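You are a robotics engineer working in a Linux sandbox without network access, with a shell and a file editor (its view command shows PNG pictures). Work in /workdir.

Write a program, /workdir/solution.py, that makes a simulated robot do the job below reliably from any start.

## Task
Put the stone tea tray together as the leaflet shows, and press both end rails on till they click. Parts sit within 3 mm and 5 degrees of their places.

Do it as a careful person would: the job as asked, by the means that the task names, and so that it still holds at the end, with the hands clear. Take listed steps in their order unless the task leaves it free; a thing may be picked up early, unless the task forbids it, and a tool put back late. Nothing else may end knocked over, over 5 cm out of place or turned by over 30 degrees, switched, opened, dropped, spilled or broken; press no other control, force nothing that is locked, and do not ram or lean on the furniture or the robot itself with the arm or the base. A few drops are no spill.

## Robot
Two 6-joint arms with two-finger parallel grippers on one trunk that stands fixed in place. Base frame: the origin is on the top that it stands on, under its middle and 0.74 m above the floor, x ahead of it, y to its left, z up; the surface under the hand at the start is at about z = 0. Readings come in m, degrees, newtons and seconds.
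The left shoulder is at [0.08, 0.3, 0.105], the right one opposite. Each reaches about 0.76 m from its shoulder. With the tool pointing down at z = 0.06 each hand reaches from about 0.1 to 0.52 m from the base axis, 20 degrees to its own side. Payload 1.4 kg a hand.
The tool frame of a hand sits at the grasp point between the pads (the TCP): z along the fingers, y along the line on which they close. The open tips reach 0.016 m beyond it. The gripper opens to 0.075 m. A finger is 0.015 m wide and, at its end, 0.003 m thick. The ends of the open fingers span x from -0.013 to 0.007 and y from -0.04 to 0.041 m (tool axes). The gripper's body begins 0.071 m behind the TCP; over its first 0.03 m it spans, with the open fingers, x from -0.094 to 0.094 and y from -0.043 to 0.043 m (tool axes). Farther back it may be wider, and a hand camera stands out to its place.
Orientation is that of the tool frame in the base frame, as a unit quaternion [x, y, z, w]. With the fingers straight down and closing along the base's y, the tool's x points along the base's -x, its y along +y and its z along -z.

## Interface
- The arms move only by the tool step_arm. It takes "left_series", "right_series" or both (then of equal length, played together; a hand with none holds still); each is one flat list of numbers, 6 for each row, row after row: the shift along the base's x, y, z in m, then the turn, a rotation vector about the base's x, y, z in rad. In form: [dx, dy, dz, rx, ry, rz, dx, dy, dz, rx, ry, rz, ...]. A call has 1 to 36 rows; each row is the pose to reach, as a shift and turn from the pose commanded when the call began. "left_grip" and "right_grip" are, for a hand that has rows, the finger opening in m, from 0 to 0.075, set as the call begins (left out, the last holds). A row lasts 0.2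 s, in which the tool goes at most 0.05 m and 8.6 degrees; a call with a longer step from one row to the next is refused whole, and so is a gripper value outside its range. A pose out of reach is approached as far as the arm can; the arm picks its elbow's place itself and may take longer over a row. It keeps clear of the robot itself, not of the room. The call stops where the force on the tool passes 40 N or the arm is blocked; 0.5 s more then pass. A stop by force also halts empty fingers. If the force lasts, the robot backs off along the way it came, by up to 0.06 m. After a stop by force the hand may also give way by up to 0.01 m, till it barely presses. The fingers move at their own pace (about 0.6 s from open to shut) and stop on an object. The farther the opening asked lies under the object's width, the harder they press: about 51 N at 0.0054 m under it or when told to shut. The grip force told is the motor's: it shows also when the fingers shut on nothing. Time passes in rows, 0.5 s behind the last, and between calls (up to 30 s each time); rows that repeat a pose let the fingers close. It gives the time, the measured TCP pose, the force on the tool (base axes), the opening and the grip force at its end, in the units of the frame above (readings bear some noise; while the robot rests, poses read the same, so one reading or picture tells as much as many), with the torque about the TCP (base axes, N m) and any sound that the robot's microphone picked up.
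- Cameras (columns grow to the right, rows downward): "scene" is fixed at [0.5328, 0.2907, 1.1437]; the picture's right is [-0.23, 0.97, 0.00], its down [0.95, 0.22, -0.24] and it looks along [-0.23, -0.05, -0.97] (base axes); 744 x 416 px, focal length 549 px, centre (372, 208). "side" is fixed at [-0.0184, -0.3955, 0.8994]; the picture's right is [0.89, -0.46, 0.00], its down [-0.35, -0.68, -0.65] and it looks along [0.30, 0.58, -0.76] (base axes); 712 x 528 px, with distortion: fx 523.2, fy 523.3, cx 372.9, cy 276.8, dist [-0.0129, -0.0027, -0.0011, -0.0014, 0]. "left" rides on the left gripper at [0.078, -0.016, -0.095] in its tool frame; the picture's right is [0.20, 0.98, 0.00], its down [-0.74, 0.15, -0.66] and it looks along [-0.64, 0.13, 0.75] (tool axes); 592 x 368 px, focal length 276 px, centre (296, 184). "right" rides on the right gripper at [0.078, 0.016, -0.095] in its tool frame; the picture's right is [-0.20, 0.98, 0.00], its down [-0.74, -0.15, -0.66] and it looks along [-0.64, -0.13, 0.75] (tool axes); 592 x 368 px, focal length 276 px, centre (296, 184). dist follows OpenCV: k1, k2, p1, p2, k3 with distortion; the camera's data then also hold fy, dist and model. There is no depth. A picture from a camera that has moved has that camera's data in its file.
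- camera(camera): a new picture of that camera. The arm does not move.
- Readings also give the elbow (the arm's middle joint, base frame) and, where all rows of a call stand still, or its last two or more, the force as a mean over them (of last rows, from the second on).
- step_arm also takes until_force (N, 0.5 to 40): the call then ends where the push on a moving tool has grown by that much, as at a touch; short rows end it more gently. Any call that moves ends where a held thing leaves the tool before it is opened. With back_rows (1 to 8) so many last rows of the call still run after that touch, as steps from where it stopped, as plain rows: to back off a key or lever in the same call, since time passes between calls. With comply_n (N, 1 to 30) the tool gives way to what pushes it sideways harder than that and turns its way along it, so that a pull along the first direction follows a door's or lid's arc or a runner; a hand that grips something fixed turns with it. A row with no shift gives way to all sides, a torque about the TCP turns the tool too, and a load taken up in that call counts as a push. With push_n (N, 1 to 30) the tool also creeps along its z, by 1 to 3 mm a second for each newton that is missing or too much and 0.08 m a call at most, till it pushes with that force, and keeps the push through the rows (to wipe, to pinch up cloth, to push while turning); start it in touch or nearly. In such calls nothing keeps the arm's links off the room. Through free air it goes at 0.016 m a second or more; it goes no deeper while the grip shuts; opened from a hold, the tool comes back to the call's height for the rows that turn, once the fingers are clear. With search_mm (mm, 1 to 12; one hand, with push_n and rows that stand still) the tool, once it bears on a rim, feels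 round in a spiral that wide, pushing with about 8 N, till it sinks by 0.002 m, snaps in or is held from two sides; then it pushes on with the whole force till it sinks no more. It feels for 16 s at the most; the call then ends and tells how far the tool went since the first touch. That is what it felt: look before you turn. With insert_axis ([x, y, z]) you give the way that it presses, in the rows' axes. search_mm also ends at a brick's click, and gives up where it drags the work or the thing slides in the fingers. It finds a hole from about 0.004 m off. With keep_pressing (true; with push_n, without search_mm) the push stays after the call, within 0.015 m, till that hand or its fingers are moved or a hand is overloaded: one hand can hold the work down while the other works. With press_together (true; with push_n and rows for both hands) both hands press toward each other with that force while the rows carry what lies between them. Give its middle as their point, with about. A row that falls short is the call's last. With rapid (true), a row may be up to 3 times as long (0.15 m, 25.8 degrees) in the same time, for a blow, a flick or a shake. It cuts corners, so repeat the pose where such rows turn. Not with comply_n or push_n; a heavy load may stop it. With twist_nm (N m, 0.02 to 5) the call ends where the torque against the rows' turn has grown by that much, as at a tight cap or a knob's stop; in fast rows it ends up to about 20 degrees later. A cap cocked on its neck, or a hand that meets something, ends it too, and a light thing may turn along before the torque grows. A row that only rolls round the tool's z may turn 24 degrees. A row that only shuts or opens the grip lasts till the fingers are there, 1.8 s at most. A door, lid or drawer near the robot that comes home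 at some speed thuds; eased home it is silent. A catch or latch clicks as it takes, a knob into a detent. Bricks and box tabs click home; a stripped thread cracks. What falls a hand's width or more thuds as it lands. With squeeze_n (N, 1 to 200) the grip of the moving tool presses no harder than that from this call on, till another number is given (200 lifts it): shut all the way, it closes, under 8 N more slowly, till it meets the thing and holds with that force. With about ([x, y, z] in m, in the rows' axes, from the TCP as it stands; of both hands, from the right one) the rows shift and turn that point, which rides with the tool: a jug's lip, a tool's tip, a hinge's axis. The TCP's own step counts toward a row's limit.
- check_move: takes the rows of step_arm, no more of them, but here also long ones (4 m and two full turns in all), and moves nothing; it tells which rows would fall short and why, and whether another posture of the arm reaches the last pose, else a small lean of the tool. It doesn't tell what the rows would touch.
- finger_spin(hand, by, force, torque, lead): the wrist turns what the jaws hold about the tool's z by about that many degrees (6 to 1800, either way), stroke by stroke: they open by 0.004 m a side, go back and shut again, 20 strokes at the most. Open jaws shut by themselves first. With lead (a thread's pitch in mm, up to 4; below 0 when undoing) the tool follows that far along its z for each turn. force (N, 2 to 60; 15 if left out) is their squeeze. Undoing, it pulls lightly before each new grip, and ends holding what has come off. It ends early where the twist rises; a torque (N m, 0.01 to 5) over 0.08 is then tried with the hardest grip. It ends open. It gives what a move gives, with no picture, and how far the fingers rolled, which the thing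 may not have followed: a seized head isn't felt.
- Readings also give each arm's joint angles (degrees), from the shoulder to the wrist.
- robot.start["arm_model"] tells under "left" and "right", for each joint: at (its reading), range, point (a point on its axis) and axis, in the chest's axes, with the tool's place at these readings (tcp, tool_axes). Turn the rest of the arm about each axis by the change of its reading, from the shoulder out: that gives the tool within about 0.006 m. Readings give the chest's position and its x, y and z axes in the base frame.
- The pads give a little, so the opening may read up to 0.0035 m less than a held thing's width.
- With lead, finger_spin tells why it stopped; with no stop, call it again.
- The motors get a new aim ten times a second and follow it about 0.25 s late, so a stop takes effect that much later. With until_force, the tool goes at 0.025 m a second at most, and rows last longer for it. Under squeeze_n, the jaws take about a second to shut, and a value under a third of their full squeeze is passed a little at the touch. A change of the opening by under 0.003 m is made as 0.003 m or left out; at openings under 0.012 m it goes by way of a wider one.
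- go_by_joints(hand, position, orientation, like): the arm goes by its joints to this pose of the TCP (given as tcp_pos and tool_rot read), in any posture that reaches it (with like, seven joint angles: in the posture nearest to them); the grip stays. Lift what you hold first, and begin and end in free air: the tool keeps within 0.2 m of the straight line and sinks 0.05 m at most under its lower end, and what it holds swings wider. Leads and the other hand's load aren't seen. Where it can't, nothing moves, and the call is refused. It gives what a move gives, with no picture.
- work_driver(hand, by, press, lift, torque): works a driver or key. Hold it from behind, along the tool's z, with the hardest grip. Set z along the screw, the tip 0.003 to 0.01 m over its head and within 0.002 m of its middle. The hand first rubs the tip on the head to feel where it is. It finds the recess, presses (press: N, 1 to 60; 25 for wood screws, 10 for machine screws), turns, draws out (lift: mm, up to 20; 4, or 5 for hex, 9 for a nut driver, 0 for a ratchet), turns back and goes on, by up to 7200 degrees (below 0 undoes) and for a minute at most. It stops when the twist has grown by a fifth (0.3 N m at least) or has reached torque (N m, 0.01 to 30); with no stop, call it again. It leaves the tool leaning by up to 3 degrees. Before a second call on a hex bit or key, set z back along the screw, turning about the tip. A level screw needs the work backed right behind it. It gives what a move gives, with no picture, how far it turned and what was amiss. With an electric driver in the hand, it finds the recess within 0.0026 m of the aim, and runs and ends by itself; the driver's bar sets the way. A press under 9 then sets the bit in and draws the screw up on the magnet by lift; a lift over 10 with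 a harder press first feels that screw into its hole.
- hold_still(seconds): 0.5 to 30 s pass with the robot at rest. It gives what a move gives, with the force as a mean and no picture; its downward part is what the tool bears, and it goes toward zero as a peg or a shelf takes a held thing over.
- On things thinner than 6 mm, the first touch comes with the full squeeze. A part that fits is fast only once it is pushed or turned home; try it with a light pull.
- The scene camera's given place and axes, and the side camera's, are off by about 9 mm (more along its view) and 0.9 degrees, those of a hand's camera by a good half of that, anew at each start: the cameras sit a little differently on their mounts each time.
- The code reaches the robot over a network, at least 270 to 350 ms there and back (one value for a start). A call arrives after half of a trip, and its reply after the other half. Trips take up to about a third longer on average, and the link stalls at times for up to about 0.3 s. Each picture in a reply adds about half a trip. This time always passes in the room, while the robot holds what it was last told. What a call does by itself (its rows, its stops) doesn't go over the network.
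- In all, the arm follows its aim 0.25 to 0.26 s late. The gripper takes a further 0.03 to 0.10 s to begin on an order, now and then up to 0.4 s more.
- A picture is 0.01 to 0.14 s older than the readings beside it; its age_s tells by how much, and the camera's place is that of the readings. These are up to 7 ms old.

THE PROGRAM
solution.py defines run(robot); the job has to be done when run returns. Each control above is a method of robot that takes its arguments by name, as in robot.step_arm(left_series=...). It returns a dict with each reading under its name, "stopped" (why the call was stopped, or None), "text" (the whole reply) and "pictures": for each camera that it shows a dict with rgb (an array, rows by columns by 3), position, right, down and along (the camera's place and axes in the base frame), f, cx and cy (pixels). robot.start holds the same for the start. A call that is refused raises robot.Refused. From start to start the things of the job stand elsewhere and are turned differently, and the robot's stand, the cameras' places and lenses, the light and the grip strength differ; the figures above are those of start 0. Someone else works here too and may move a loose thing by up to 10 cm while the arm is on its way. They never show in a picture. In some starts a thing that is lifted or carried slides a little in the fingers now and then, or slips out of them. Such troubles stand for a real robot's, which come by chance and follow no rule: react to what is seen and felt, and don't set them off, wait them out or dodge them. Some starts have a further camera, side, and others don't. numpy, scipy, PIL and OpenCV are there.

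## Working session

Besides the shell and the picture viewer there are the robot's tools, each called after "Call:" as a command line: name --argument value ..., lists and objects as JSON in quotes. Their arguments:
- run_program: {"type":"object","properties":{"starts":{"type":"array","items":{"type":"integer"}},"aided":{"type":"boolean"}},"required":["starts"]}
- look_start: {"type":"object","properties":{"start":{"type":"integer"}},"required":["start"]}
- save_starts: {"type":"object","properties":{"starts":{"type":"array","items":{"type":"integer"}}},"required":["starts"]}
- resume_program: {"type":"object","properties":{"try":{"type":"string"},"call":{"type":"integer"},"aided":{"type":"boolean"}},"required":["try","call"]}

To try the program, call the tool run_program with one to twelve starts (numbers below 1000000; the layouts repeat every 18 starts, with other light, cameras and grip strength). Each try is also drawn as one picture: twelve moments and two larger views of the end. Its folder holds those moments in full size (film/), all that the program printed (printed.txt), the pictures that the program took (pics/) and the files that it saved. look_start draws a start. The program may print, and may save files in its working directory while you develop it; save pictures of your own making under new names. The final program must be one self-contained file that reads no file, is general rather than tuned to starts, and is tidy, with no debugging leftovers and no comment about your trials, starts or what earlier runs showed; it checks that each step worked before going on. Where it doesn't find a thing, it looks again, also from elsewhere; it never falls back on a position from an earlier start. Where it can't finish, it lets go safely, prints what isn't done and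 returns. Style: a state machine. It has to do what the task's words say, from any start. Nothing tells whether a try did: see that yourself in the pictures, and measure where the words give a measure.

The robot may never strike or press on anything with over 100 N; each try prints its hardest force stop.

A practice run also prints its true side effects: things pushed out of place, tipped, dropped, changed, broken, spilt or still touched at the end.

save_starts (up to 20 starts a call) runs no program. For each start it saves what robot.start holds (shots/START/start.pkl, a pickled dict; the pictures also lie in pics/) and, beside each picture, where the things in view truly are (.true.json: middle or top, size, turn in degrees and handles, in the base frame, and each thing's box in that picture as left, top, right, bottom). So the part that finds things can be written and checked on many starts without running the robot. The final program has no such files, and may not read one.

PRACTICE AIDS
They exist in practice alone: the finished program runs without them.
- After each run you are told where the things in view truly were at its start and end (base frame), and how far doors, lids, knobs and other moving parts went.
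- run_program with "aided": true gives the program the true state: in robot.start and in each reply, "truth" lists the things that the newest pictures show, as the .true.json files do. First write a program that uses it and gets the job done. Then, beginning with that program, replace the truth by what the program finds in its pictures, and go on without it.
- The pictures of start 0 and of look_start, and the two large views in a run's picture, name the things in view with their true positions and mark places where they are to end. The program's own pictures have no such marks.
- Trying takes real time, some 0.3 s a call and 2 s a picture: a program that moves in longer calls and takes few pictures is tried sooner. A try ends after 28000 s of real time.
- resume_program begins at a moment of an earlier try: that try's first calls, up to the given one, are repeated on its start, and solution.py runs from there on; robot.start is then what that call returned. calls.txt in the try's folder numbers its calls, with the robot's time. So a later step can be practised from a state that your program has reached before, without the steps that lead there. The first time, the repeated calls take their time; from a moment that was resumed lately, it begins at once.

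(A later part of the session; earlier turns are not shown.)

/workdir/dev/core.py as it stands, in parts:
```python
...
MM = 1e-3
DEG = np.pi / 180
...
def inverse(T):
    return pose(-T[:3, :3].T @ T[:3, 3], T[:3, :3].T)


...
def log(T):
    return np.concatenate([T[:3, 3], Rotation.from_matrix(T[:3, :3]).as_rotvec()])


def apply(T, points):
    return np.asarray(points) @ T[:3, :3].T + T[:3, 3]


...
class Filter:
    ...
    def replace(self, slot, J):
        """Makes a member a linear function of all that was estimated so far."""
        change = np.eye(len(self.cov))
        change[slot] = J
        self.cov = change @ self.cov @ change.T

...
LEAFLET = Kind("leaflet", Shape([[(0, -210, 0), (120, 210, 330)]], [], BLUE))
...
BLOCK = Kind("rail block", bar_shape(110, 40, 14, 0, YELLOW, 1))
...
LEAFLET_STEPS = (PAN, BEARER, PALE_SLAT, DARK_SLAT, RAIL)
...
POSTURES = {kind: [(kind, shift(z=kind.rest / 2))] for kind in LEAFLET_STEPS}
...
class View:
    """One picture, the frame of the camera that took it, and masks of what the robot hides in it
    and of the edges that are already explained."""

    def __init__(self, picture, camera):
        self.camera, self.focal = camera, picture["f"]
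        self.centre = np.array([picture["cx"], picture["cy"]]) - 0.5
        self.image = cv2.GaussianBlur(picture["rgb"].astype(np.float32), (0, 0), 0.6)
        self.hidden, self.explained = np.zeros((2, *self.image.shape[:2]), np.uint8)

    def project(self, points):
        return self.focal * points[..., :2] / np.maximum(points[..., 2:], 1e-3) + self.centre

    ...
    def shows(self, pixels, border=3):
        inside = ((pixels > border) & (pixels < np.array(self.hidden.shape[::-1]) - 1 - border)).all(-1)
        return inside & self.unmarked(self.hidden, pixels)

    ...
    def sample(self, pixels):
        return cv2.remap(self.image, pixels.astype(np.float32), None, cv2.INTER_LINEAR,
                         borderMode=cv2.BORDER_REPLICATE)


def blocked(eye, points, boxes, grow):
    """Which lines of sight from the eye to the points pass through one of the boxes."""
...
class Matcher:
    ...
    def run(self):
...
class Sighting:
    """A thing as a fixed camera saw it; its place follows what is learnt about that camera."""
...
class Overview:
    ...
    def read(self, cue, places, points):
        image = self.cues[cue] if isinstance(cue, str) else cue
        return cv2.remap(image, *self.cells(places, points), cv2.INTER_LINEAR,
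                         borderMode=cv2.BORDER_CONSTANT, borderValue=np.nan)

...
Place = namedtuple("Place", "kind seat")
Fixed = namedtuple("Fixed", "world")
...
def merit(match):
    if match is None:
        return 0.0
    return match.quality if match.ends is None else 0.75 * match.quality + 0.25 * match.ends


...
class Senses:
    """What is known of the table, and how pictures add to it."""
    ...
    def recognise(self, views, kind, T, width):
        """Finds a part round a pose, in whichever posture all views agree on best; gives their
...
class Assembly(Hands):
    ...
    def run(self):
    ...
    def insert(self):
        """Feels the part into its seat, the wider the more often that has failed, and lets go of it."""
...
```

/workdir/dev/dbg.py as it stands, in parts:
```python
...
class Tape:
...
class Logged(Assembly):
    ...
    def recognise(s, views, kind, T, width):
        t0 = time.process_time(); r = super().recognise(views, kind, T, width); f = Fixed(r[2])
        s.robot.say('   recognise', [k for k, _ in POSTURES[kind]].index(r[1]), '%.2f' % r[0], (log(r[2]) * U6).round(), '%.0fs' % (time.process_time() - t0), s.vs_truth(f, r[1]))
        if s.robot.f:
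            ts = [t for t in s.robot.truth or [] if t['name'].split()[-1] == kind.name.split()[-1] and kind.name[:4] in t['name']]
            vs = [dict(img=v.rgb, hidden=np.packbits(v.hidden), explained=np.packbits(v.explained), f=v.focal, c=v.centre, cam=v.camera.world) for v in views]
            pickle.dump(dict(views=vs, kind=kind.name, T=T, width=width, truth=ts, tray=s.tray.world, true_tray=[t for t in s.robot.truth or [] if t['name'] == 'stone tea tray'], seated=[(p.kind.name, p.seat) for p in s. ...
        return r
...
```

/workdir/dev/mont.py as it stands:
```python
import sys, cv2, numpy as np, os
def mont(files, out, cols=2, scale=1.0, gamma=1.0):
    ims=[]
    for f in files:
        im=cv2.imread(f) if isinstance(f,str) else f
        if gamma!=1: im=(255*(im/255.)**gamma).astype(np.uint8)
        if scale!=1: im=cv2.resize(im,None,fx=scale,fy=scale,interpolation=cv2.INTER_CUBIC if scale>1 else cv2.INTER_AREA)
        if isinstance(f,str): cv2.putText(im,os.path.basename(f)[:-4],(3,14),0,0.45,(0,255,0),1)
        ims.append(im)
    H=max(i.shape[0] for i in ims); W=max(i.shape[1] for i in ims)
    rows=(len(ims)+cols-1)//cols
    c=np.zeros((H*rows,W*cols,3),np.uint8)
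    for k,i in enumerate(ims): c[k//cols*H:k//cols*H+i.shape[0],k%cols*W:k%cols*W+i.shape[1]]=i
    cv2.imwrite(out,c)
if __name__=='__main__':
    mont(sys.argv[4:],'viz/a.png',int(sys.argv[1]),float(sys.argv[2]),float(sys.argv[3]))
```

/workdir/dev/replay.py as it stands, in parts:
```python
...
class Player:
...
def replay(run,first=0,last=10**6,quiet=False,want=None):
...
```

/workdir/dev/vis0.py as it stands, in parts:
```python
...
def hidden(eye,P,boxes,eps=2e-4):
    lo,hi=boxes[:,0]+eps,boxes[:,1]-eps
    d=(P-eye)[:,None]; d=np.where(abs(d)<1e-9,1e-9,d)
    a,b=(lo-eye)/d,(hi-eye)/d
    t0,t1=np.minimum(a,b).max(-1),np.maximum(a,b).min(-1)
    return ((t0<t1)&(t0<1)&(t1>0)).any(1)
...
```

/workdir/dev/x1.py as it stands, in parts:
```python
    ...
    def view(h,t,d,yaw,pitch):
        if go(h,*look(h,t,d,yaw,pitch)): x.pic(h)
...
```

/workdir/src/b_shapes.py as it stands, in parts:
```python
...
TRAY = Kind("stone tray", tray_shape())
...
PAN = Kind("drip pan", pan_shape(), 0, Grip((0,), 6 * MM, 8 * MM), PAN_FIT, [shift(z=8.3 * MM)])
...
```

```bash
cd /workdir && dev/show 031_start44 243 257 220; cat dev/replay.py; ls runs/031_start4*/study*
```

```text
243 665 DROP pale slat [371.  43. 104.] -30
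245 668    now [([386.0, 46.0, 61.0], -30.0, 0)]
245 668 SETBACK dropped on purpose
245 668 RECOVER
246 669 TAKE_STOCK
249 681     stone tray OK q0.89/0.8/357 [-0.  0. -0.  0.  0. -0.] true-est [-0.4 16.1  0.9 -0.1]
249 681    survey leaflet pale(411,-236,176|118) pale(272,-117,5|118) pale(352,-276,0|117) pale(438,1,152|48) end (145,477,74|91) end (147,91,102|88) dark(379,-322,174|83) dark(535,-84,1|73) rail(198,295,90|111)
249 681 CHOOSE
249 681 EXAMINE
252 694     pale slat FAIL q0.21/0.1/62 q0.32/0.2/62 [ 0.  0.  0.  0. -0. -0.] true-est [ 67.5 -15.1  55.   -2.4]
252 694     stone tray OK q0.80/0.8/65 q0.77/0.7/65 q0.77/0.7/65 [-0.   0.1 -0.1  0.  -0.   0.1] true-est [-0.4 16.1  0.9 -0.1]
254 702     stone tray OK q0.74/0.8/84 q0.74/0.8/84 q0.74/0.8/84 [ 0.8 -0.2 -0.4 -0.  -0.1 -0.1] true-est [-0.4 16.1  0.9 -0.1]
256 708     stone tray OK q0.84/0.9/146 q0.84/0.8/147 q0.84/0.8/147 [ 0.5  0.1  0.1  0.  -0.1 -0. ] true-est [-0.4 16.1  0.9 -0.1]
256 708    recognise 0 -0.76 [455.  -4.  42.  18.  -7. 149.] 3s true-est [85.6 -9.3 -8.1 -0.3]
256 708 SETBACK no pale slat is found where one was seen
256 708 RECOVER
256 708 TAKE_STOCK
"""replay.py RUN [first last]: replays a tape through the present code; draws the matches of calls first..last"""
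import sys,os; sys.path.insert(0,'/workdir/dev')
src=open(f'/workdir/runs/{sys.argv[1]}/solution.py').read()
if os.environ.get('NEW'): src=open('/workdir/dev/core.py').read()+src[src.index('# ======== development'):]
exec(compile(src,'core','exec'))
from mont import mont
def tape(run):
    f=open(f'/workdir/runs/{run}/tape.pkl','rb')
    while True:
        try: o=pickle.load(f)
        except EOFError: return
        for p in o.get('pictures',{}).values(): p['rgb']=cv2.imdecode(p['rgb'],1)
        yield o
class End(Exception): pass
class Player:
    class Refused(Exception): pass
    def __init__(s,run,last): s.g=tape(run); s.start=next(s.g); s.n=0; s.last=last
    def __getattr__(s,name):
        def call(**k):
            o=next(s.g,None); s.n+=1
            if o is None or s.n>s.last: raise End()
            if o['call'][0]!=name or o['call'][1].get('camera')!=k.get('camera'): print('DIVERGED',s.n,name,o['call'][0]); raise End()
            if 'refused' in o: raise s.Refused(o['refused'])
            return o
        return call
def draw(view,ms,scale=1,gamma=.65):
    im=(255*(view.image[...,::-1].clip(0,255)/255.)**gamma).astype('u1'); im[view.hidden>0,0]=110
    im=cv2.resize(im,None,fx=scale,fy=scale,interpolation=cv2.INTER_CUBIC)
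    for m in ms:
        if not hasattr(m,'detail'): continue
        ch,px,n,found,miss,ag,J=m.detail
        for p,a in zip(px+n*(found-miss)[:,None],ag): cv2.circle(im,tuple(((p+.5)*scale-.5).round().astype(int).tolist()),1,(0,255,0) if a>.3 else (0,0,255),-1)
    return im
def replay(run,first=0,last=10**6,quiet=False,want=None):
    shots={}
    class Shown(globals().get('Dropping',Logged)):
        def shown(s,view,ms):
            if s.robot.n>=first and (want is None or s.robot.n in want): shots.setdefault(s.robot.n,[view,[]])[1].append(max(ms,key=lambda e:merit(e[1]))[0])
    t=Tape(Player(run,last),False); say=t.say; t.say=lambda *a: (t.n>=first and not quiet) and say(*a); A=Shown(t)
    try: A.run()
    except End: pass
    return A,shots
if __name__=='__main__':
    want=[int(x) for x in sys.argv[2].split(',')] if ',' in sys.argv[2] else None
    a,b=(min(want),max(want)) if want else map(int,sys.argv[2:4])
    A,shots=replay(sys.argv[1],a,b,bool(want),want); ims=[]
    for n,(v,ms) in list(shots.items())[:9]:
        im=draw(v,ms,1 if len(shots)>2 else 1.5); cv2.putText(im,str(n),(3,14),0,.5,(0,255,255),1); ims.append(im)
    if ims: mont(ims,'/workdir/viz/a.png',3 if len(ims)>4 else 2)
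runs/031_start41/study_167.pkl
runs/031_start41/study_304.pkl
runs/031_start41/study_501.pkl
runs/031_start41/study_608.pkl
runs/031_start41/study_63.pkl
runs/031_start41/study_939.pkl
runs/031_start44/study_114.pkl
runs/031_start44/study_256.pkl
runs/031_start44/study_336.pkl
runs/031_start44/study_378.pkl
runs/031_start44/study_409.pkl
runs/031_start44/study_471.pkl
runs/031_start44/study_483.pkl
runs/031_start44/study_548.pkl
runs/031_start44/study_579.pkl
runs/031_start44/study_589.pkl
runs/031_start44/study_624.pkl
runs/031_start44/study_63.pkl
runs/031_start44/study_634.pkl
runs/031_start44/study_671.pkl
runs/031_start47/study_124.pkl
runs/031_start47/study_219.pkl
runs/031_start47/study_369.pkl
runs/031_start47/study_589.pkl
runs/031_start47/study_66.pkl
runs/031_start47/study_670.pkl
runs/031_start47/study_680.pkl
runs/031_start47/study_690.pkl
runs/031_start47/study_710.pkl
runs/031_start47/study_727.pkl
runs/031_start47/study_743.pkl
runs/031_start47/study_753.pkl
runs/031_start47/study_765.pkl
runs/031_start47/study_882.pkl
runs/031_start47/study_900.pkl
runs/031_start47/study_987.pkl
```

```bash
cd /workdir && dev/show 031_start41 595 630 220; dev/ev 031_start47 600 1020 160
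```

```text
595 1674 DROP dark slat [393. 109. 103.] -94
597 1677    now [([389.0, 108.0, 61.0], -95.0, 0)]
597 1677 SETBACK dropped on purpose
597 1677 RECOVER
598 1678 TAKE_STOCK
601 1690     stone tray OK q0.89/0.8/354 [-0. -0.  0.  0. -0.  0.] true-est [-0.7 -3.2  0.8  0.4]
601 1690    survey leaflet end (157,56,89|83) end (208,296,114|74)
601 1690 CHOOSE
601 1690 SEARCH
604 1702     stone tray OK q0.88/0.9/197 [-0.4 -0.4  0.  -0.1  0.   0. ] true-est [-0.7 -3.2  0.8  0.4]
606 1706     stone tray OK q0.90/0.9/269 [ 0.4 -0.1  0.1 -0.  -0.1  0. ] true-est [-0.7 -3.2  0.8  0.4]
608 1712     stone tray OK q0.92/0.9/223 [ 0.1  0.4  0.3  0.1  0.  -0. ] true-est [-0.7 -3.2  0.8  0.4]
608 1712    recognise 0 2.79 [316. 173.  47.   3.  -8. -90.] 6s true-est [-2.2 19.7 -8.1  0.3] TILT 90
608 1712 PLAN_MOVE
608 1712 APPROACH
608 1712    plan dark slat left cost 6.9  lean 8 off 2 roll 12 at [316. 173.  47.]
610 1725     dark slat OK q0.82/-/35 [-0.  -1.2  0.7 -3.4  0.   0.4] true-est [-2.1 21.1 -7.4 -0. ] TILT 90
611 1728       glide [  2.9  -0.2 -19.3] miss [-0.1 -0.9 -0.2] dq [ 1.   4.3 -0.  -0.9 -1.4 -0.2] err [-0.16 -0.08  0.12 -0.2  -0.04  0.06]
612 1728     dark slat OK q0.84/-/36 [-0.1  0.3  0.4 -0.7  0.  -0. ] true-est [-2.1 21.  -7.5  0. ] TILT 90
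612 1728 GRASP
614 1732       glide [ 0.   0.  31.5] miss [-0.2 -0.8 -0.6] dq [ 0.  -1.1 -6.   7.1  0.  -0. ] err [-0.18 -0.13  0.26 -0.32  0.01 -0.08]
614 1732 ALIGN
617 1742     dark slat OK q0.98/-/25 [ 0.  -0.1  0.9  0.  -0.2 -0.1] true-est [-69.8  50.6 -19.   -3.9]
617 1742     stone tray OK q0.94/0.9/117 [ 0.1 -0.5 -0.2 -0.1  0.  -0. ] true-est [-0.8 -3.4  0.8  0.4]
618 1745       glide [  0.3  -2.6 -13.9] miss [-0.8 -0.1 -0.7] dq [-0.1 -0.   3.1 -3.3 -0.6 -0.2] err [-0.17  0.08  0.06  0.04  0.3   0.24]
619 1745     dark slat OK q0.97/-/25 [ 0.  0. -0. -0.  0.  0.] true-est [-67.2  50.3  -5.1  -3.7]
619 1745     stone tray OK q0.94/0.9/110 [-0.1  0.2  0.1  0.  -0.   0. ] true-est [-0.8 -3.4  0.8  0.4]
619 1745 INSERT
620 1748       stroke (8, 18, -4) h 10.6 
621 1750       stroke (8, 17, 3) h 11.0 
622 1752       stroke (8, 9, 3) h 8.0 
623 1756       stroke (0, 2, 0) h 1.0 
624 1758       glide [ 0.6  0.1 -5. ] miss [-0.3 -0.3  4.7] dq [-0.1  0.4  0.6 -0.8  0.3  0. ] err [-0.08 -0.34 -0.55  0.73  0.06 -0.  ]
624 1758    height 0.7 force [-0.2, 0.4, 2.1]
627 1763       glide [-0.  0. 30.] miss [ 0.1 -0.3 -1.7] dq [ 0.  -0.3 -6.4  6.7 -0.  -0. ] err [-0.08  0.3  -0.08  0.    0.11  0.11]
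627 1763 INSPECT
629 1767     stone tray OK q0.87/0.9/137 [ 0.1 -0.2 -0.4 -0.  -0.  -0. ] true-est [-0.7 -3.3  0.9  0.4]
629 1767     dark slat OK q0.98/1.0/95 [-0.1  0.7  0.2  0.   0.   0. ] true-est [-67.2  50.2  13.6  -3.6]
629 1767    off [-0.7 -0.1  0.2] ends z [0.2 0.1]
629 1767 TAKE_STOCK
620 1748 INSPECT
627 1775 plan dark slat right cost 0.2 relay lean 0 off 0 roll 0 at [ 369. -392. -0.]
644 1828 plan dark slat left cost 0.2 lean 0 off 0 roll 0 at [166. -1. -0.]
652 1849 DROP dark slat [356. 161. 80.] -91
654 1852 now [([365.0, 160.0, 50.0], 89.0, 56)]
654 1852 SETBACK dropped on purpose
670 1911 recognise 0 1.06
670 1911 SETBACK no dark slat is found where one was seen
680 1945 recognise 0 0.34
680 1945 SETBACK no dark slat is found where one was seen
683 1960 SEARCH
690 1985 recognise 0 2.08
690 1985 plan dark slat left cost 4.7 lean 0 off 0 roll 12 at [359. 157. 48.]
697 2005 SETBACK the fingers read 0 mm, so they don't hold the dark slat
703 2023 SEARCH
710 2042 recognise 0 3.55
710 2042 NUDGE
717 2067 SETBACK the dark slat had to be moved to make room for the fingers
720 2078 SEARCH
727 2102 recognise 0 1.81
727 2102 plan dark slat left cost 0.4 lean 0 off 0 roll 0 at [393. 146. 58.]
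731 2117 SETBACK the dark slat is not under the hand
736 2134 SEARCH
743 2155 recognise 0 1.25
753 2187 recognise 0 1.27
753 2187 SETBACK no dark slat is found where one was seen
758 2205 SEARCH
765 2228 recognise 0 2.01
765 2228 plan dark slat left cost 13.3 relay lean 24 off 102 roll 12 at [349. 161. 44.]
783 2281 plan dark slat left cost 0.2 lean 0 off 0 roll 0 at [341. 402. -0.]
801 2324 INSPECT
862 2350 plan end rail left cost 0.5 lean 0 off 45 roll 0 at [194. 358. 14.]
870 2393 DROP end rail [359. 317. 113.] 22
872 2396 now [([343.0, 348.0, 10.0], -91.0, 41)]
872 2396 SETBACK dropped on purpose
876 2407 SEARCH
882 2428 recognise 0 4.06
882 2428 plan end rail left cost 2.7 lean 0 off 45 roll 6 at [334. 348. 9.]
889 2455 ! step_arm stopped in row 6 (left hand): the held thing left the tool; the commanded pose is now the measured one stopped in row 6 (left hand): the hel
889 2455 SETBACK the left arm was stopped: stopped in row 6 (left hand): the held thing left the tool; the commanded pose is now the measured one
894 2467 SEARCH
900 2487 recognise 0 4.22
907 2487 plan end rail left cost 2.8 lean 0 off 45 roll 6 at [320. 332. 9.]
927 2561 INSPECT
933 2574 ! step_arm None heard: snap
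967 2602 plan end rail left cost 0.3 lean 0 off 45 roll 0 at [142. 104. 13.]
974 2628 DROP end rail [260. 39. 128.] 130
975 2630 ! step_arm None heard: thud
976 2631 now [([269.0, 41.0, 12.0], 40.0, 0)]
976 2631 SETBACK dropped on purpose
987 2667 recognise 0 4.10
987 2667 plan end rail left cost 0.2 lean 0 off 45 roll 0 at [259. 40. 10.]
1007 2735 INSPECT
1013 2748 ! step_arm None heard: snap
```

```bash
cd /workdir && cat > dev/st.py <<'EOF'
"""st.py FILE... : runs recognise offline on saved studies; one file draws the views"""
import sys,os,pickle,time; sys.path.insert(0,'/workdir/dev')
exec(compile(open('/workdir/dev/core.py').read(),'core','exec'))
from mont import mont
np.set_printoptions(precision=2, suppress=True, linewidth=220)
U6 = np.array([1e3] * 3 + [1 / DEG] * 3)
KINDS={k.name:k for k in (*LEAFLET_STEPS,BLOCK)}
def load(fn):
    d=pickle.load(open(fn,'rb')); s=Senses.__new__(Senses)
    s.tray=Fixed(d['tray']); s.tray_known=True; s.kind=None; s.refuted=[]; s.arms=[]
    s.seated=[Place(KINDS[n],T) for n,T in d['seated']]; s.loose=[Sighting(KINDS[n],T) for n,T in d['loose']]
    s.leaflet=None if d['leaflet'] is None else Sighting(LEAFLET,d['leaflet'])
    views=[]
    for v in d['views']:
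        V=View(dict(rgb=cv2.imdecode(v['img'],1),f=v['f'],cx=v['c'][0]+.5,cy=v['c'][1]+.5),Fixed(v['cam']))
        V.hidden=np.unpackbits(v['hidden']).reshape(V.hidden.shape); V.explained=np.unpackbits(v['explained']).reshape(V.hidden.shape); views.append(V)
    off=np.zeros(3)
    if d['true_tray']: off=(d['tray'][:3,3]-d['true_tray'][0]['centre'])*(1,1,0)
    for t in d['truth']: t['c']=np.array(t['centre'])+off
    return s,views,d
def draw(view,items,gamma=.65,scale=1):
    im=(255*(view.image[...,::-1].clip(0,255)/255.)**gamma).astype('u1'); im[view.hidden>0,0]=110
    if os.environ.get('EX'): im[view.explained>0]=(255,0,255)
    im=cv2.resize(im,None,fx=scale,fy=scale,interpolation=cv2.INTER_CUBIC)
    for T,shape,col in items:
        P=view.project(apply(inverse(view.camera.world)@T,shape.points))
        for p in P: cv2.circle(im,tuple(((p+.5)*scale-.5).round().astype(int).tolist()),1,col,-1)
    return im
def verdict(d,post,T):
    c=apply(T,(0,0,post.shape.high[2]/2)); best=None
    for t in d['truth']:
        e=inverse(T)[:3,:3]@(t['c']-c)
        if best is None or np.linalg.norm(e)<np.linalg.norm(best[0]): best=(e,t)
    return 'err %s tilt %s'%((best[0]*1e3).round(),best[1]['tilt']) if best else 'no truth'
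if __name__=='__main__':
    for fn in sys.argv[1:]:
        s,views,d=load(fn); kind=KINDS[d['kind']]; t0=time.process_time()
        w,post,T=s.recognise(views,kind,d['T'],d['width'])
        print(fn[-26:-4],kind.name,'w%.1f'%d['width'],'post',[k for k,_ in POSTURES[kind]].index(post),'worth %.2f'%w,(log(T)*U6).round(),verdict(d,post,T),'%.0fs'%(time.process_time()-t0),flush=True)
    if len(sys.argv)==2:
        print([((t['c']*1e3).round().tolist(),t['yaw'],t['tilt']) for t in d['truth']])
        mont([draw(v,[(T,post.shape,(0,255,0)),(d['T'],kind.shape,(0,0,255))]) for v in views],'/workdir/viz/a.png',2)
EOF
python3 dev/st.py runs/031_start44/study_256.pkl
```

```text
/031_start44/study_256 pale slat w0.6 post 0 worth -0.76 [455.  -4.  42.  18.  -7. 149.] err [ 99.   1. -12.] tilt 0 8s
[([370.0, 44.0, 61.0], -30.0, 0), ([314.0, 163.0, 48.0], -83.0, 0), ([356.0, -273.0, 7.0], 0.0, 0), ([273.0, -116.0, 7.0], 6.0, 0), ([412.0, -234.0, 7.0], -2.0, 0)]
```

View /workdir/viz/a.png

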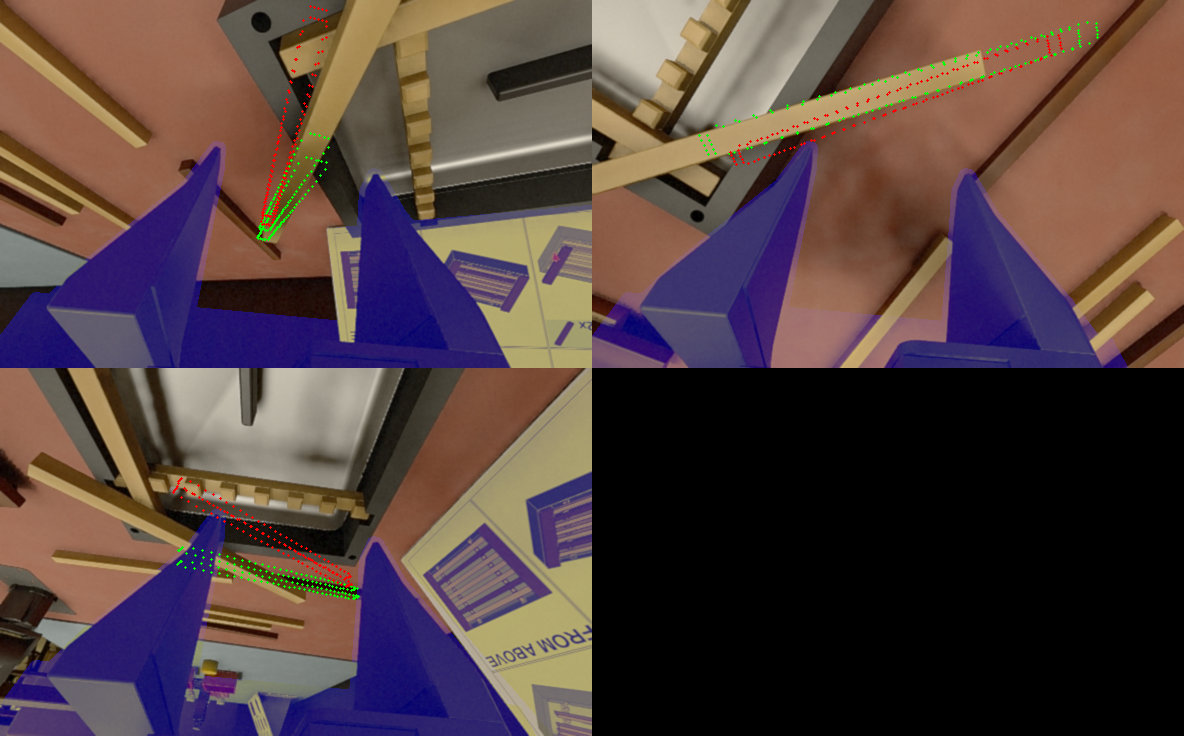

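```bash
cd /workdir && ls runs | grep 029; cat > /tmp/col.py <<'EOF'
import sys; run=sys.argv[1]; sys.argv=['x',run]
__name__='lib'
exec(open('/workdir/dev/replay.py').read())
out=[]
def samp(view,T,pts):
    P=apply(inverse(view.camera.world)@T,pts); px=view.project(P); ok=view.shows(px)&(P[:,2]>.03)
    return view.sample(px[None])[0][ok]
class C(Logged):
    def measure(s,view,frame,shape,*a,**k):
        m=super().measure(view,frame,shape,*a,**k)
        if m and merit(m)>.75:
            cam=next((a.hand for a in s.arms if a.camera is view.camera),'scene')
            if frame is s.tray:
                pts=np.array([(x*MM,y*MM,.054) for x in np.linspace(-50,50,9) for y in (-96,96)]); out.append((s.robot.n,cam,'stone',samp(view,frame.world,pts)))
                pts=np.array([(x*MM,y*MM,0) for x in np.linspace(-170,170,9) for y in (-150,150)]); 
                c=inverse(frame.world)@view.camera.world; pts=pts[~blocked(c[:3,3],pts,TRAY.shape.boxes,.01)]
                if len(pts): out.append((s.robot.n,cam,'table',samp(view,frame.world,pts)))
            elif s.kind is not PAN:
                h=shape.high; pts=np.array([(x,0,h[2]*.6) for x in np.linspace(-h[0]*.9,h[0]*.9,15)]); out.append((s.robot.n,cam,s.kind.name,samp(view,frame.world,pts)))
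        return m
t=Tape(Player(run,10**6),False); t.say=lambda *a:None
try: C(t).run()
except End: pass
pickle.dump(out,open('/tmp/col_%s.pkl'%run,'wb'))
EOF
ls runs | grep 029 | timeout 570 xargs -P2 -n1 python3 /tmp/col.py 2>&1 | grep -v Setback | tail; ls /tmp/col_*
```

```text
029_start10
029_start11
029_start12
029_start13
029_start14
029_start15
029_start16
029_start17
029_start2
029_start22
029_start7
029_start9
  File "<string>", line 17, in __init__
  File "<string>", line 8, in tape
FileNotFoundError: [Errno 2] No such file or directory: '/workdir/runs/<function run at 0x7f325cd19940>/tape.pkl'
Traceback (most recent call last):
  File "/tmp/col.py", line 21, in <module>
    t=Tape(Player(run,10**6),False); t.say=lambda *a:None
           ~~~~~~^^^^^^^^^^^
  File "<string>", line 17, in __init__
  File "<string>", line 8, in tape
FileNotFoundError: [Errno 2] No such file or directory: '/workdir/runs/<function run at 0x7f2d0ef99940>/tape.pkl'ls: cannot access '/tmp/col_*': No such file or directory
```

```bash
cd /workdir && sed -i 's/run=sys.argv\[1\]; sys.argv=\[.x.,run\]/RUN=sys.argv[1]/; s/Player(run,/Player(RUN,/; s/%run,/%RUN,/' /tmp/col.py && ls runs | grep 029 | timeout 570 xargs -P2 -n1 python3 /tmp/col.py 2>&1 | grep -v Setback | tail; ls /tmp/col_*
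```

```text
The tea tray is put together.
The tea tray is put together.
The tea tray is put together.
The tea tray is put together.
The tea tray is put together.
The tea tray is put together.
The tea tray is put together.
The tea tray is put together.
The tea tray is put together.
/tmp/col_029_start10.pkl
/tmp/col_029_start11.pkl
/tmp/col_029_start12.pkl
/tmp/col_029_start13.pkl
/tmp/col_029_start14.pkl
/tmp/col_029_start15.pkl
/tmp/col_029_start16.pkl
/tmp/col_029_start17.pkl
/tmp/col_029_start2.pkl
/tmp/col_029_start22.pkl
/tmp/col_029_start7.pkl
/tmp/col_029_start9.pkl
```

```bash
cd /workdir && cat > /tmp/colp.py <<'EOF'
import pickle,glob,numpy as np,cv2
cols={'stone':(200,200,200),'table':(80,80,255),'bearer':(0,255,0),'pale slat':(0,255,255),'dark slat':(255,120,0),'end rail':(255,0,255)}
tiles=[]
for f in sorted(glob.glob('/tmp/col_*.pkl')):
    o=pickle.load(open(f,'rb')); im=np.zeros((300,640,3),'u1')
    for n,cam,k,c in o:
        if cam!='left' or not len(c): continue
        L=np.log(c+1)
        for r,g,b in L:
            cv2.circle(im,(int(250+(g-r)*230),int(200+(b-g)*-230-100)),0,cols[k],-1)
            cv2.circle(im,(int(570+(g-r)*230),int(300-(g-2)*80)),0,cols[k],-1)
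    cv2.line(im,(250,0),(250,300),(60,60,60)); cv2.line(im,(0,100),(320,100),(60,60,60)); cv2.rectangle(im,(0,0),(639,299),(99,99,99))
    cv2.putText(im,f[13:-4],(3,14),0,.5,(255,255,255),1); tiles.append(im)
    print(f[13:-4],' '.join('%s %s'%(k[:4],np.median(np.vstack([c for n,cam,kk,c in o if kk==k and cam=='left'] or [np.zeros((1,3))]),0).round().astype(int)) for k in cols))
cv2.imwrite('/workdir/viz/a.png',np.vstack([np.hstack(tiles[i:i+3]) for i in range(0,12,3)]))
EOF
python3 /tmp/colp.py
```

```text
start10 ston [64 63 56] tabl [113  67  47] bear [120  93  44] pale [138 111  57] dark [65 39 23] end  [65 37 21]
start11 ston [64 60 49] tabl [151  91  66] bear [125  93  41] pale [121  90  40] dark [64 37 18] end  [66 40 19]
start12 ston [57 54 46] tabl [117  67  48] bear [111  83  35] pale [127  98  49] dark [70 42 22] end  [67 40 21]
start13 ston [63 61 55] tabl [131  81  62] bear [128  97  46] pale [136 107  54] dark [74 44 24] end  [58 30 17]
start14 ston [58 52 44] tabl [117  63  43] bear [109  78  35] pale [131  96  45] dark [61 33 16] end  [62 33 16]
start15 ston [67 62 52] tabl [126  68  46] bear [142 105  52] pale [157 119  59] dark [75 50 33] end  [0 0 0]
start16 ston [61 55 45] tabl [135  76  53] bear [123  89  40] pale [146 107  51] dark [72 40 19] end  [67 36 18]
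start17 ston [61 57 50] tabl [127  72  54] bear [124  95  50] pale [137 105  56] dark [69 41 24] end  [64 36 18]
start2 ston [64 59 50] tabl [147  84  63] bear [133  97  46] pale [155 116  58] dark [74 44 26] end  [60 32 15]
start22 ston [56 51 42] tabl [122  67  43] bear [110  82  36] pale [129  95  42] dark [70 40 21] end  [72 44 25]
start7 ston [60 57 50] tabl [142  85  65] bear [124  94  46] pale [140 106  53] dark [68 40 22] end  [66 39 21]
start9 ston [73 65 56] tabl [144  81  57] bear [143 103  51] pale [161 117  60] dark [83 51 32] end  [73 38 20]
```

View /workdir/viz/a.png

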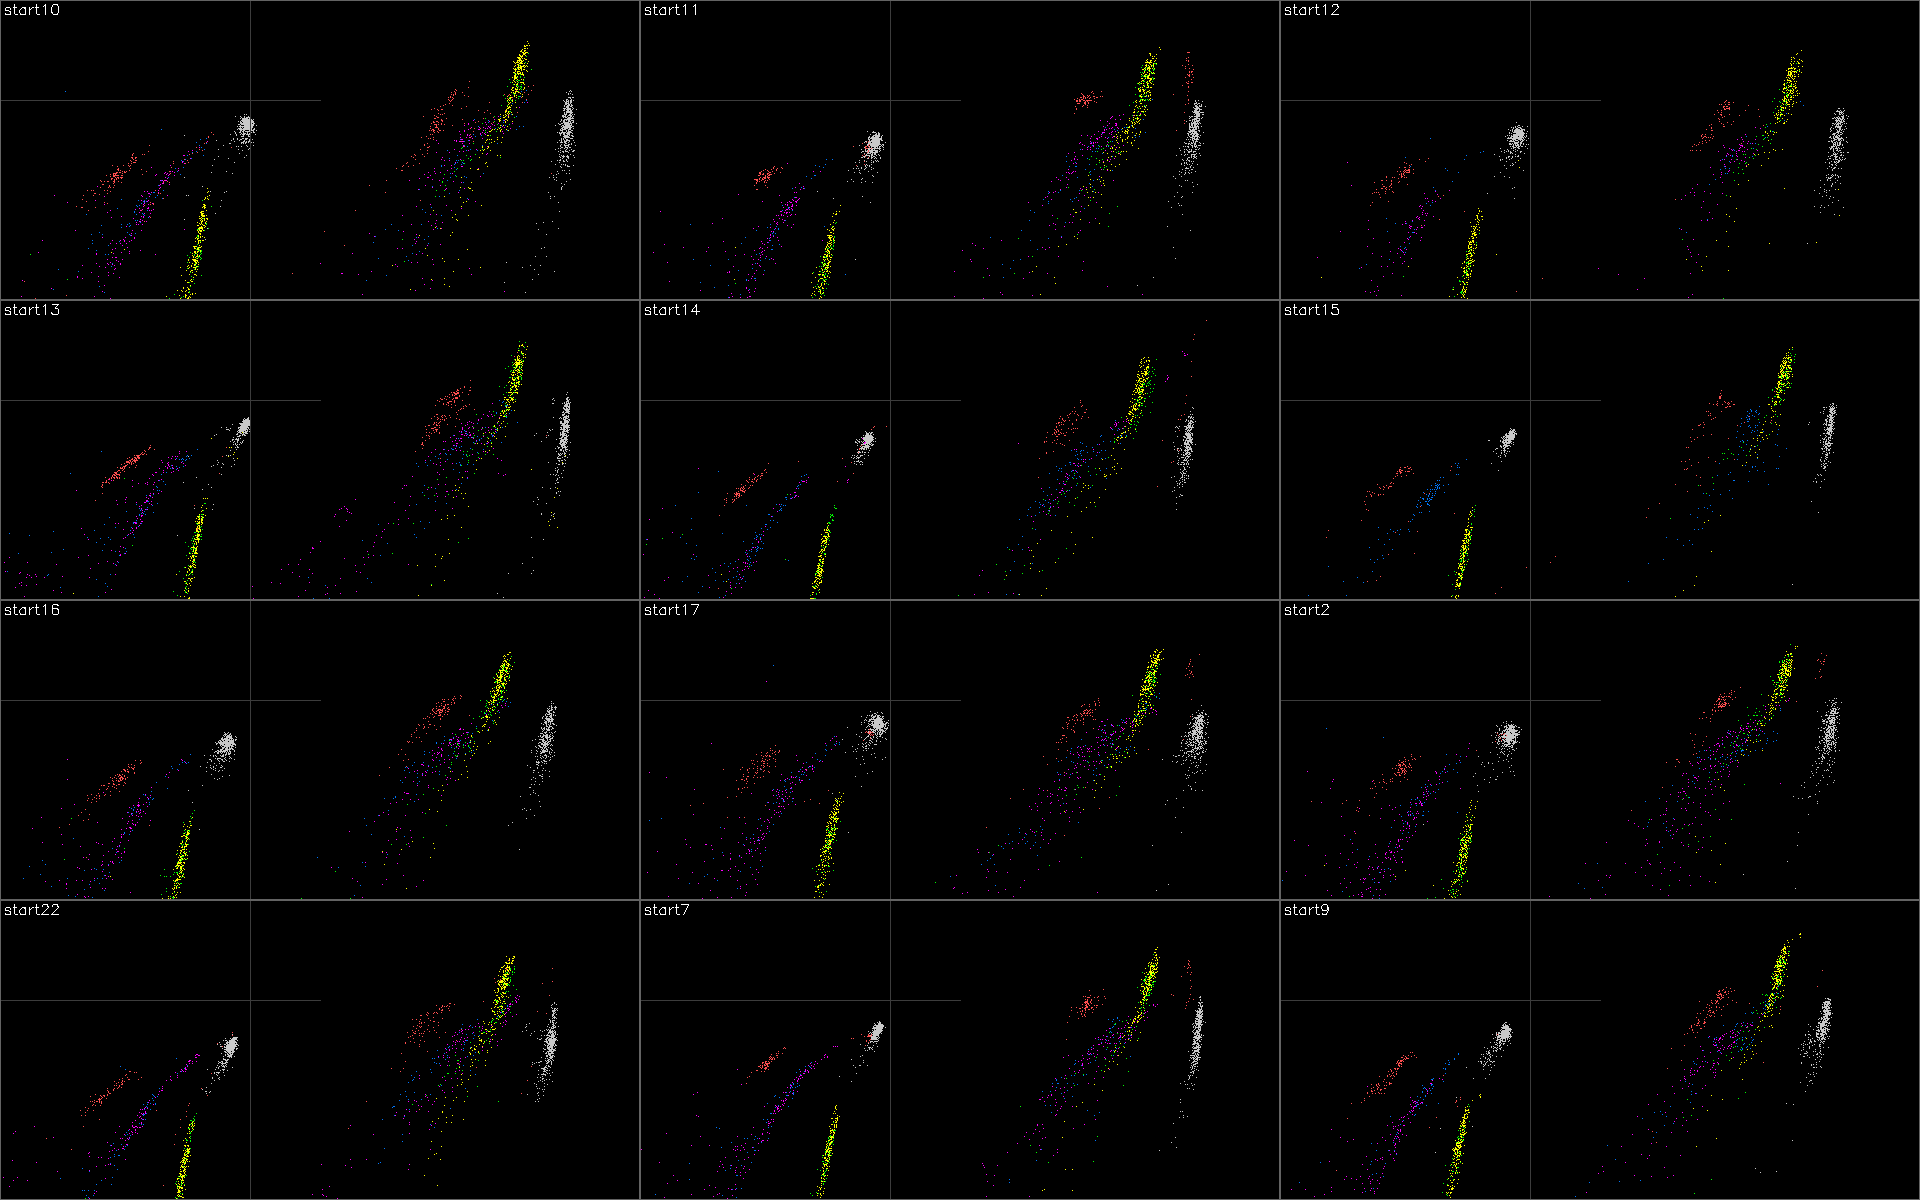

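```bash
cd /workdir && cat > /tmp/hue.py <<'EOF'
import pickle,glob,numpy as np,cv2
for f in sorted(glob.glob('/tmp/col_*.pkl')):
  o=pickle.load(open(f,'rb'))
  for cam in ('left','right'):
    get=lambda k: np.vstack([c for n,cm,kk,c in o if kk==k and cm==cam] or [np.ones((1,3))])
    w=np.median(get('stone'),0); w/=w[1]; s='%-8s%-6s %s'%(f[13:-4],cam,w.round(2))
    for k in ('table','pale slat','dark slat','end rail'):
        c=get(k)/w; h=(c[:,1]-c[:,2])/np.maximum(c[:,0]-c[:,2],1e-3); sat=(c[:,0]-c[:,2])/(c[:,0]+c[:,2]+1)
        s+=' | %s h %s s %s'%(k[:4],np.percentile(h,[10,50,90]).round(2),np.percentile(sat,[10,50]).round(2))
    print(s.replace('0.','.'))
EOF
python3 /tmp/hue.py
cat > /tmp/hueim.py <<'EOF'
import sys; fs=sys.argv[1:]; __name__='lib'
exec(open('/workdir/dev/st.py').read())
ims=[]
for fn in fs:
    s,views,d=load(fn)
    for v in views[:2]:
        pts=np.array([(x*MM,y*MM,.054) for x in np.linspace(-50,50,9) for y in (-96,96)]); P=apply(inverse(v.camera.world)@d['tray'],pts); px=v.project(P); ok=v.shows(px)&(P[:,2]>.03)
        w=np.median(v.sample(px[None])[0][ok],0) if ok.sum()>3 else np.array([1.06,1,.86]); w=w/w[1]
        c=cv2.GaussianBlur(v.image,(0,0),1)/w; h=(c[...,1]-c[...,2])/np.maximum(c[...,0]-c[...,2],1e-3); sat=(c[...,0]-c[...,2])/(c[...,0]+c[...,2]+6)
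        im=cv2.applyColorMap((h.clip(0,.8)/.8*255).astype('u1'),cv2.COLORMAP_TURBO); im=(im*(sat/.2).clip(0,1)[...,None]).astype('u1'); im[v.hidden>0]=60
        ims+= [draw(v,[]),im]
mont(ims,'/workdir/viz/a.png',4)
EOF
python3 /tmp/hueim.py runs/031_start41/study_608.pkl runs/031_start47/study_670.pkl runs/031_start47/study_882.pkl
```

```text
start10 left   [1.01 1.   .89] | tabl h [.17 .21 .33] s [.22 .37] | pale h [.57 .62 .64] s [.28 .38] | dark h [.27 .33 .36] s [.18 .4 ] | end  h [.27 .34 .38] s [.27 .45]
start10 right  [1.06 1.   .87] | tabl h [.17 .27 .37] s [.29 .34] | pale h [.61 .65 .67] s [.28 .4 ] | dark h [.29 .35 .38] s [.29 .5 ] | end  h [-155.61 -155.61 -155.61] s [-.07 -.07]
start11 left   [1.08 1.   .82] | tabl h [.12 .18 .6 ] s [.01 .28] | pale h [.6  .64 .66] s [.29 .39] | dark h [.28 .37 .4 ] s [.19 .42] | end  h [.28 .36 .4 ] s [.29 .44]
start11 right  [1.06 1.   .83] | tabl h [-.16  .16  .18] s [.01 .3 ] | pale h [.59 .63 .65] s [.29 .38] | dark h [.23 .33 .36] s [.24 .48] | end  h [-211.79 -211.79 -211.79] s [-.09 -.09]
start12 left   [1.06 1.   .85] | tabl h [.17 .19 .23] s [.29 .33] | pale h [.61 .64 .66] s [.28 .36] | dark h [.25 .34 .38] s [.19 .41] | end  h [.3  .36 .4 ] s [.34 .45]
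start12 right  [1.08 1.   .84] | tabl h [.18 .19 .27] s [.32 .35] | pale h [.6  .63 .66] s [.24 .34] | dark h [.24 .33 .38] s [.32 .57] | end  h [.27 .37 .4 ] s [.36 .51]
start13 left   [1.03 1.   .89] | tabl h [.17 .19 .22] s [.27 .32] | pale h [.6  .63 .66] s [.29 .37] | dark h [.25 .34 .38] s [.21 .41] | end  h [.2  .3  .37] s [.25 .5 ]
start13 right  [1.06 1.   .86] | tabl h [.16 .18 .2 ] s [.28 .3 ] | pale h [.58 .63 .66] s [.29 .39] | dark h [.28 .34 .38] s [.32 .58] | end  h [-165.41 -165.41 -165.41] s [-.07 -.07]
start14 left   [1.1  1.   .84] | tabl h [.18 .21 .33] s [.04 .36] | pale h [.59 .64 .66] s [.3  .39] | dark h [.27 .36 .38] s [.3  .48] | end  h [.25 .36 .39] s [.21 .49]
start14 right  [.94 1.   .91] | tabl h [.18 .21 .32] s [.32 .38] | pale h [.59 .62 .64] s [.3  .42] | dark h [.26 .33 .36] s [.34 .53] | end  h [-97.76 -97.76 -97.76] s [-.01 -.01]
start15 left   [1.09 1.   .84] | tabl h [.17 .21 .36] s [.28 .35] | pale h [.61 .64 .66] s [.29 .36] | dark h [.32 .34 .37] s [.24 .3 ] | end  h [-186.86 -186.86 -186.86] s [-.09 -.09]
start15 right  [1.12 1.   .83] | tabl h [.17 .25 .49] s [.28 .34] | pale h [.62 .65 .68] s [.27 .37] | dark h [.28 .34 .39] s [.3  .54] | end  h [-197.81 -197.81 -197.81] s [-.1 -.1]
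start16 left   [1.11 1.   .81] | tabl h [.15 .18 .22] s [.25 .3 ] | pale h [.61 .64 .66] s [.28 .35] | dark h [.25 .35 .39] s [.18 .48] | end  h [.26 .35 .39] s [.3  .45]
start16 right  [1.08 1.   .84] | tabl h [.15 .17 .21] s [.28 .3 ] | pale h [.61 .65 .66] s [.3 .4] | dark h [.23 .34 .38] s [.19 .44] | end  h [-194.95 -194.95 -194.95] s [-.09 -.09]
start17 left   [1.07 1.   .89] | tabl h [.15 .2  .51] s [.03 .32] | pale h [.61 .64 .66] s [.26 .35] | dark h [.27 .33 .38] s [.18 .42] | end  h [.25 .35 .39] s [.24 .47]
start17 right  [1.1  1.   .86] | tabl h [.16 .2  .37] s [.28 .38] | pale h [.59 .62 .64] s [.31 .38] | dark h [.29 .35 .39] s [.31 .56] | end  h [-163.7 -163.7 -163.7] s [-.08 -.08]
start2  left   [1.09 1.   .85] | tabl h [.13 .18 .22] s [.02 .3 ] | pale h [.6  .63 .66] s [.28 .35] | dark h [.27 .34 .39] s [.21 .37] | end  h [.26 .35 .39] s [.29 .49]
start2  right  [1.14 1.   .78] | tabl h [.16 .18 .24] s [.28 .3 ] | pale h [.63 .65 .67] s [.3  .44] | dark h [.22 .34 .39] s [.23 .61] | end  h [-284.43 -284.43 -284.43] s [-.13 -.13]
start22 left   [1.09 1.   .81] | tabl h [.17 .21 .52] s [.24 .35] | pale h [.6  .64 .66] s [.31 .39] | dark h [.29 .36 .38] s [.27 .41] | end  h [.22 .33 .37] s [.12 .38]
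start22 right  [1.1 1.  .8] | tabl h [.2  .39 .65] s [.3  .38] | pale h [.62 .65 .67] s [.29 .39] | dark h [.28 .35 .39] s [.32 .55] | end  h [-252.65 -252.65 -252.65] s [-.11 -.11]
start7  left   [1.05 1.   .88] | tabl h [.16 .18 .43] s [.03 .3 ] | pale h [.6  .63 .65] s [.29 .37] | dark h [.29 .34 .37] s [.26 .42] | end  h [.26 .33 .36] s [.23 .43]
start7  right  [1.05 1.   .86] | tabl h [.16 .18 .2 ] s [.3  .32] | pale h [.61 .64 .66] s [.31 .39] | dark h [.25 .33 .38] s [.29 .61] | end  h [-169.3 -169.3 -169.3] s [-.07 -.07]
start9  left   [1.12 1.   .86] | tabl h [.16 .2  .25] s [.25 .31] | pale h [.62 .64 .66] s [.26 .34] | dark h [.29 .36 .39] s [.2  .34] | end  h [.29 .36 .39] s [.33 .46]
start9  right  [1.13 1.   .85] | tabl h [.17 .24 .45] s [.22 .28] | pale h [.62 .64 .66] s [.25 .34] | dark h [.32 .36 .4 ] s [.3  .53] | end  h [-171.39 -171.39 -171.39] s [-.1 -.1]
```

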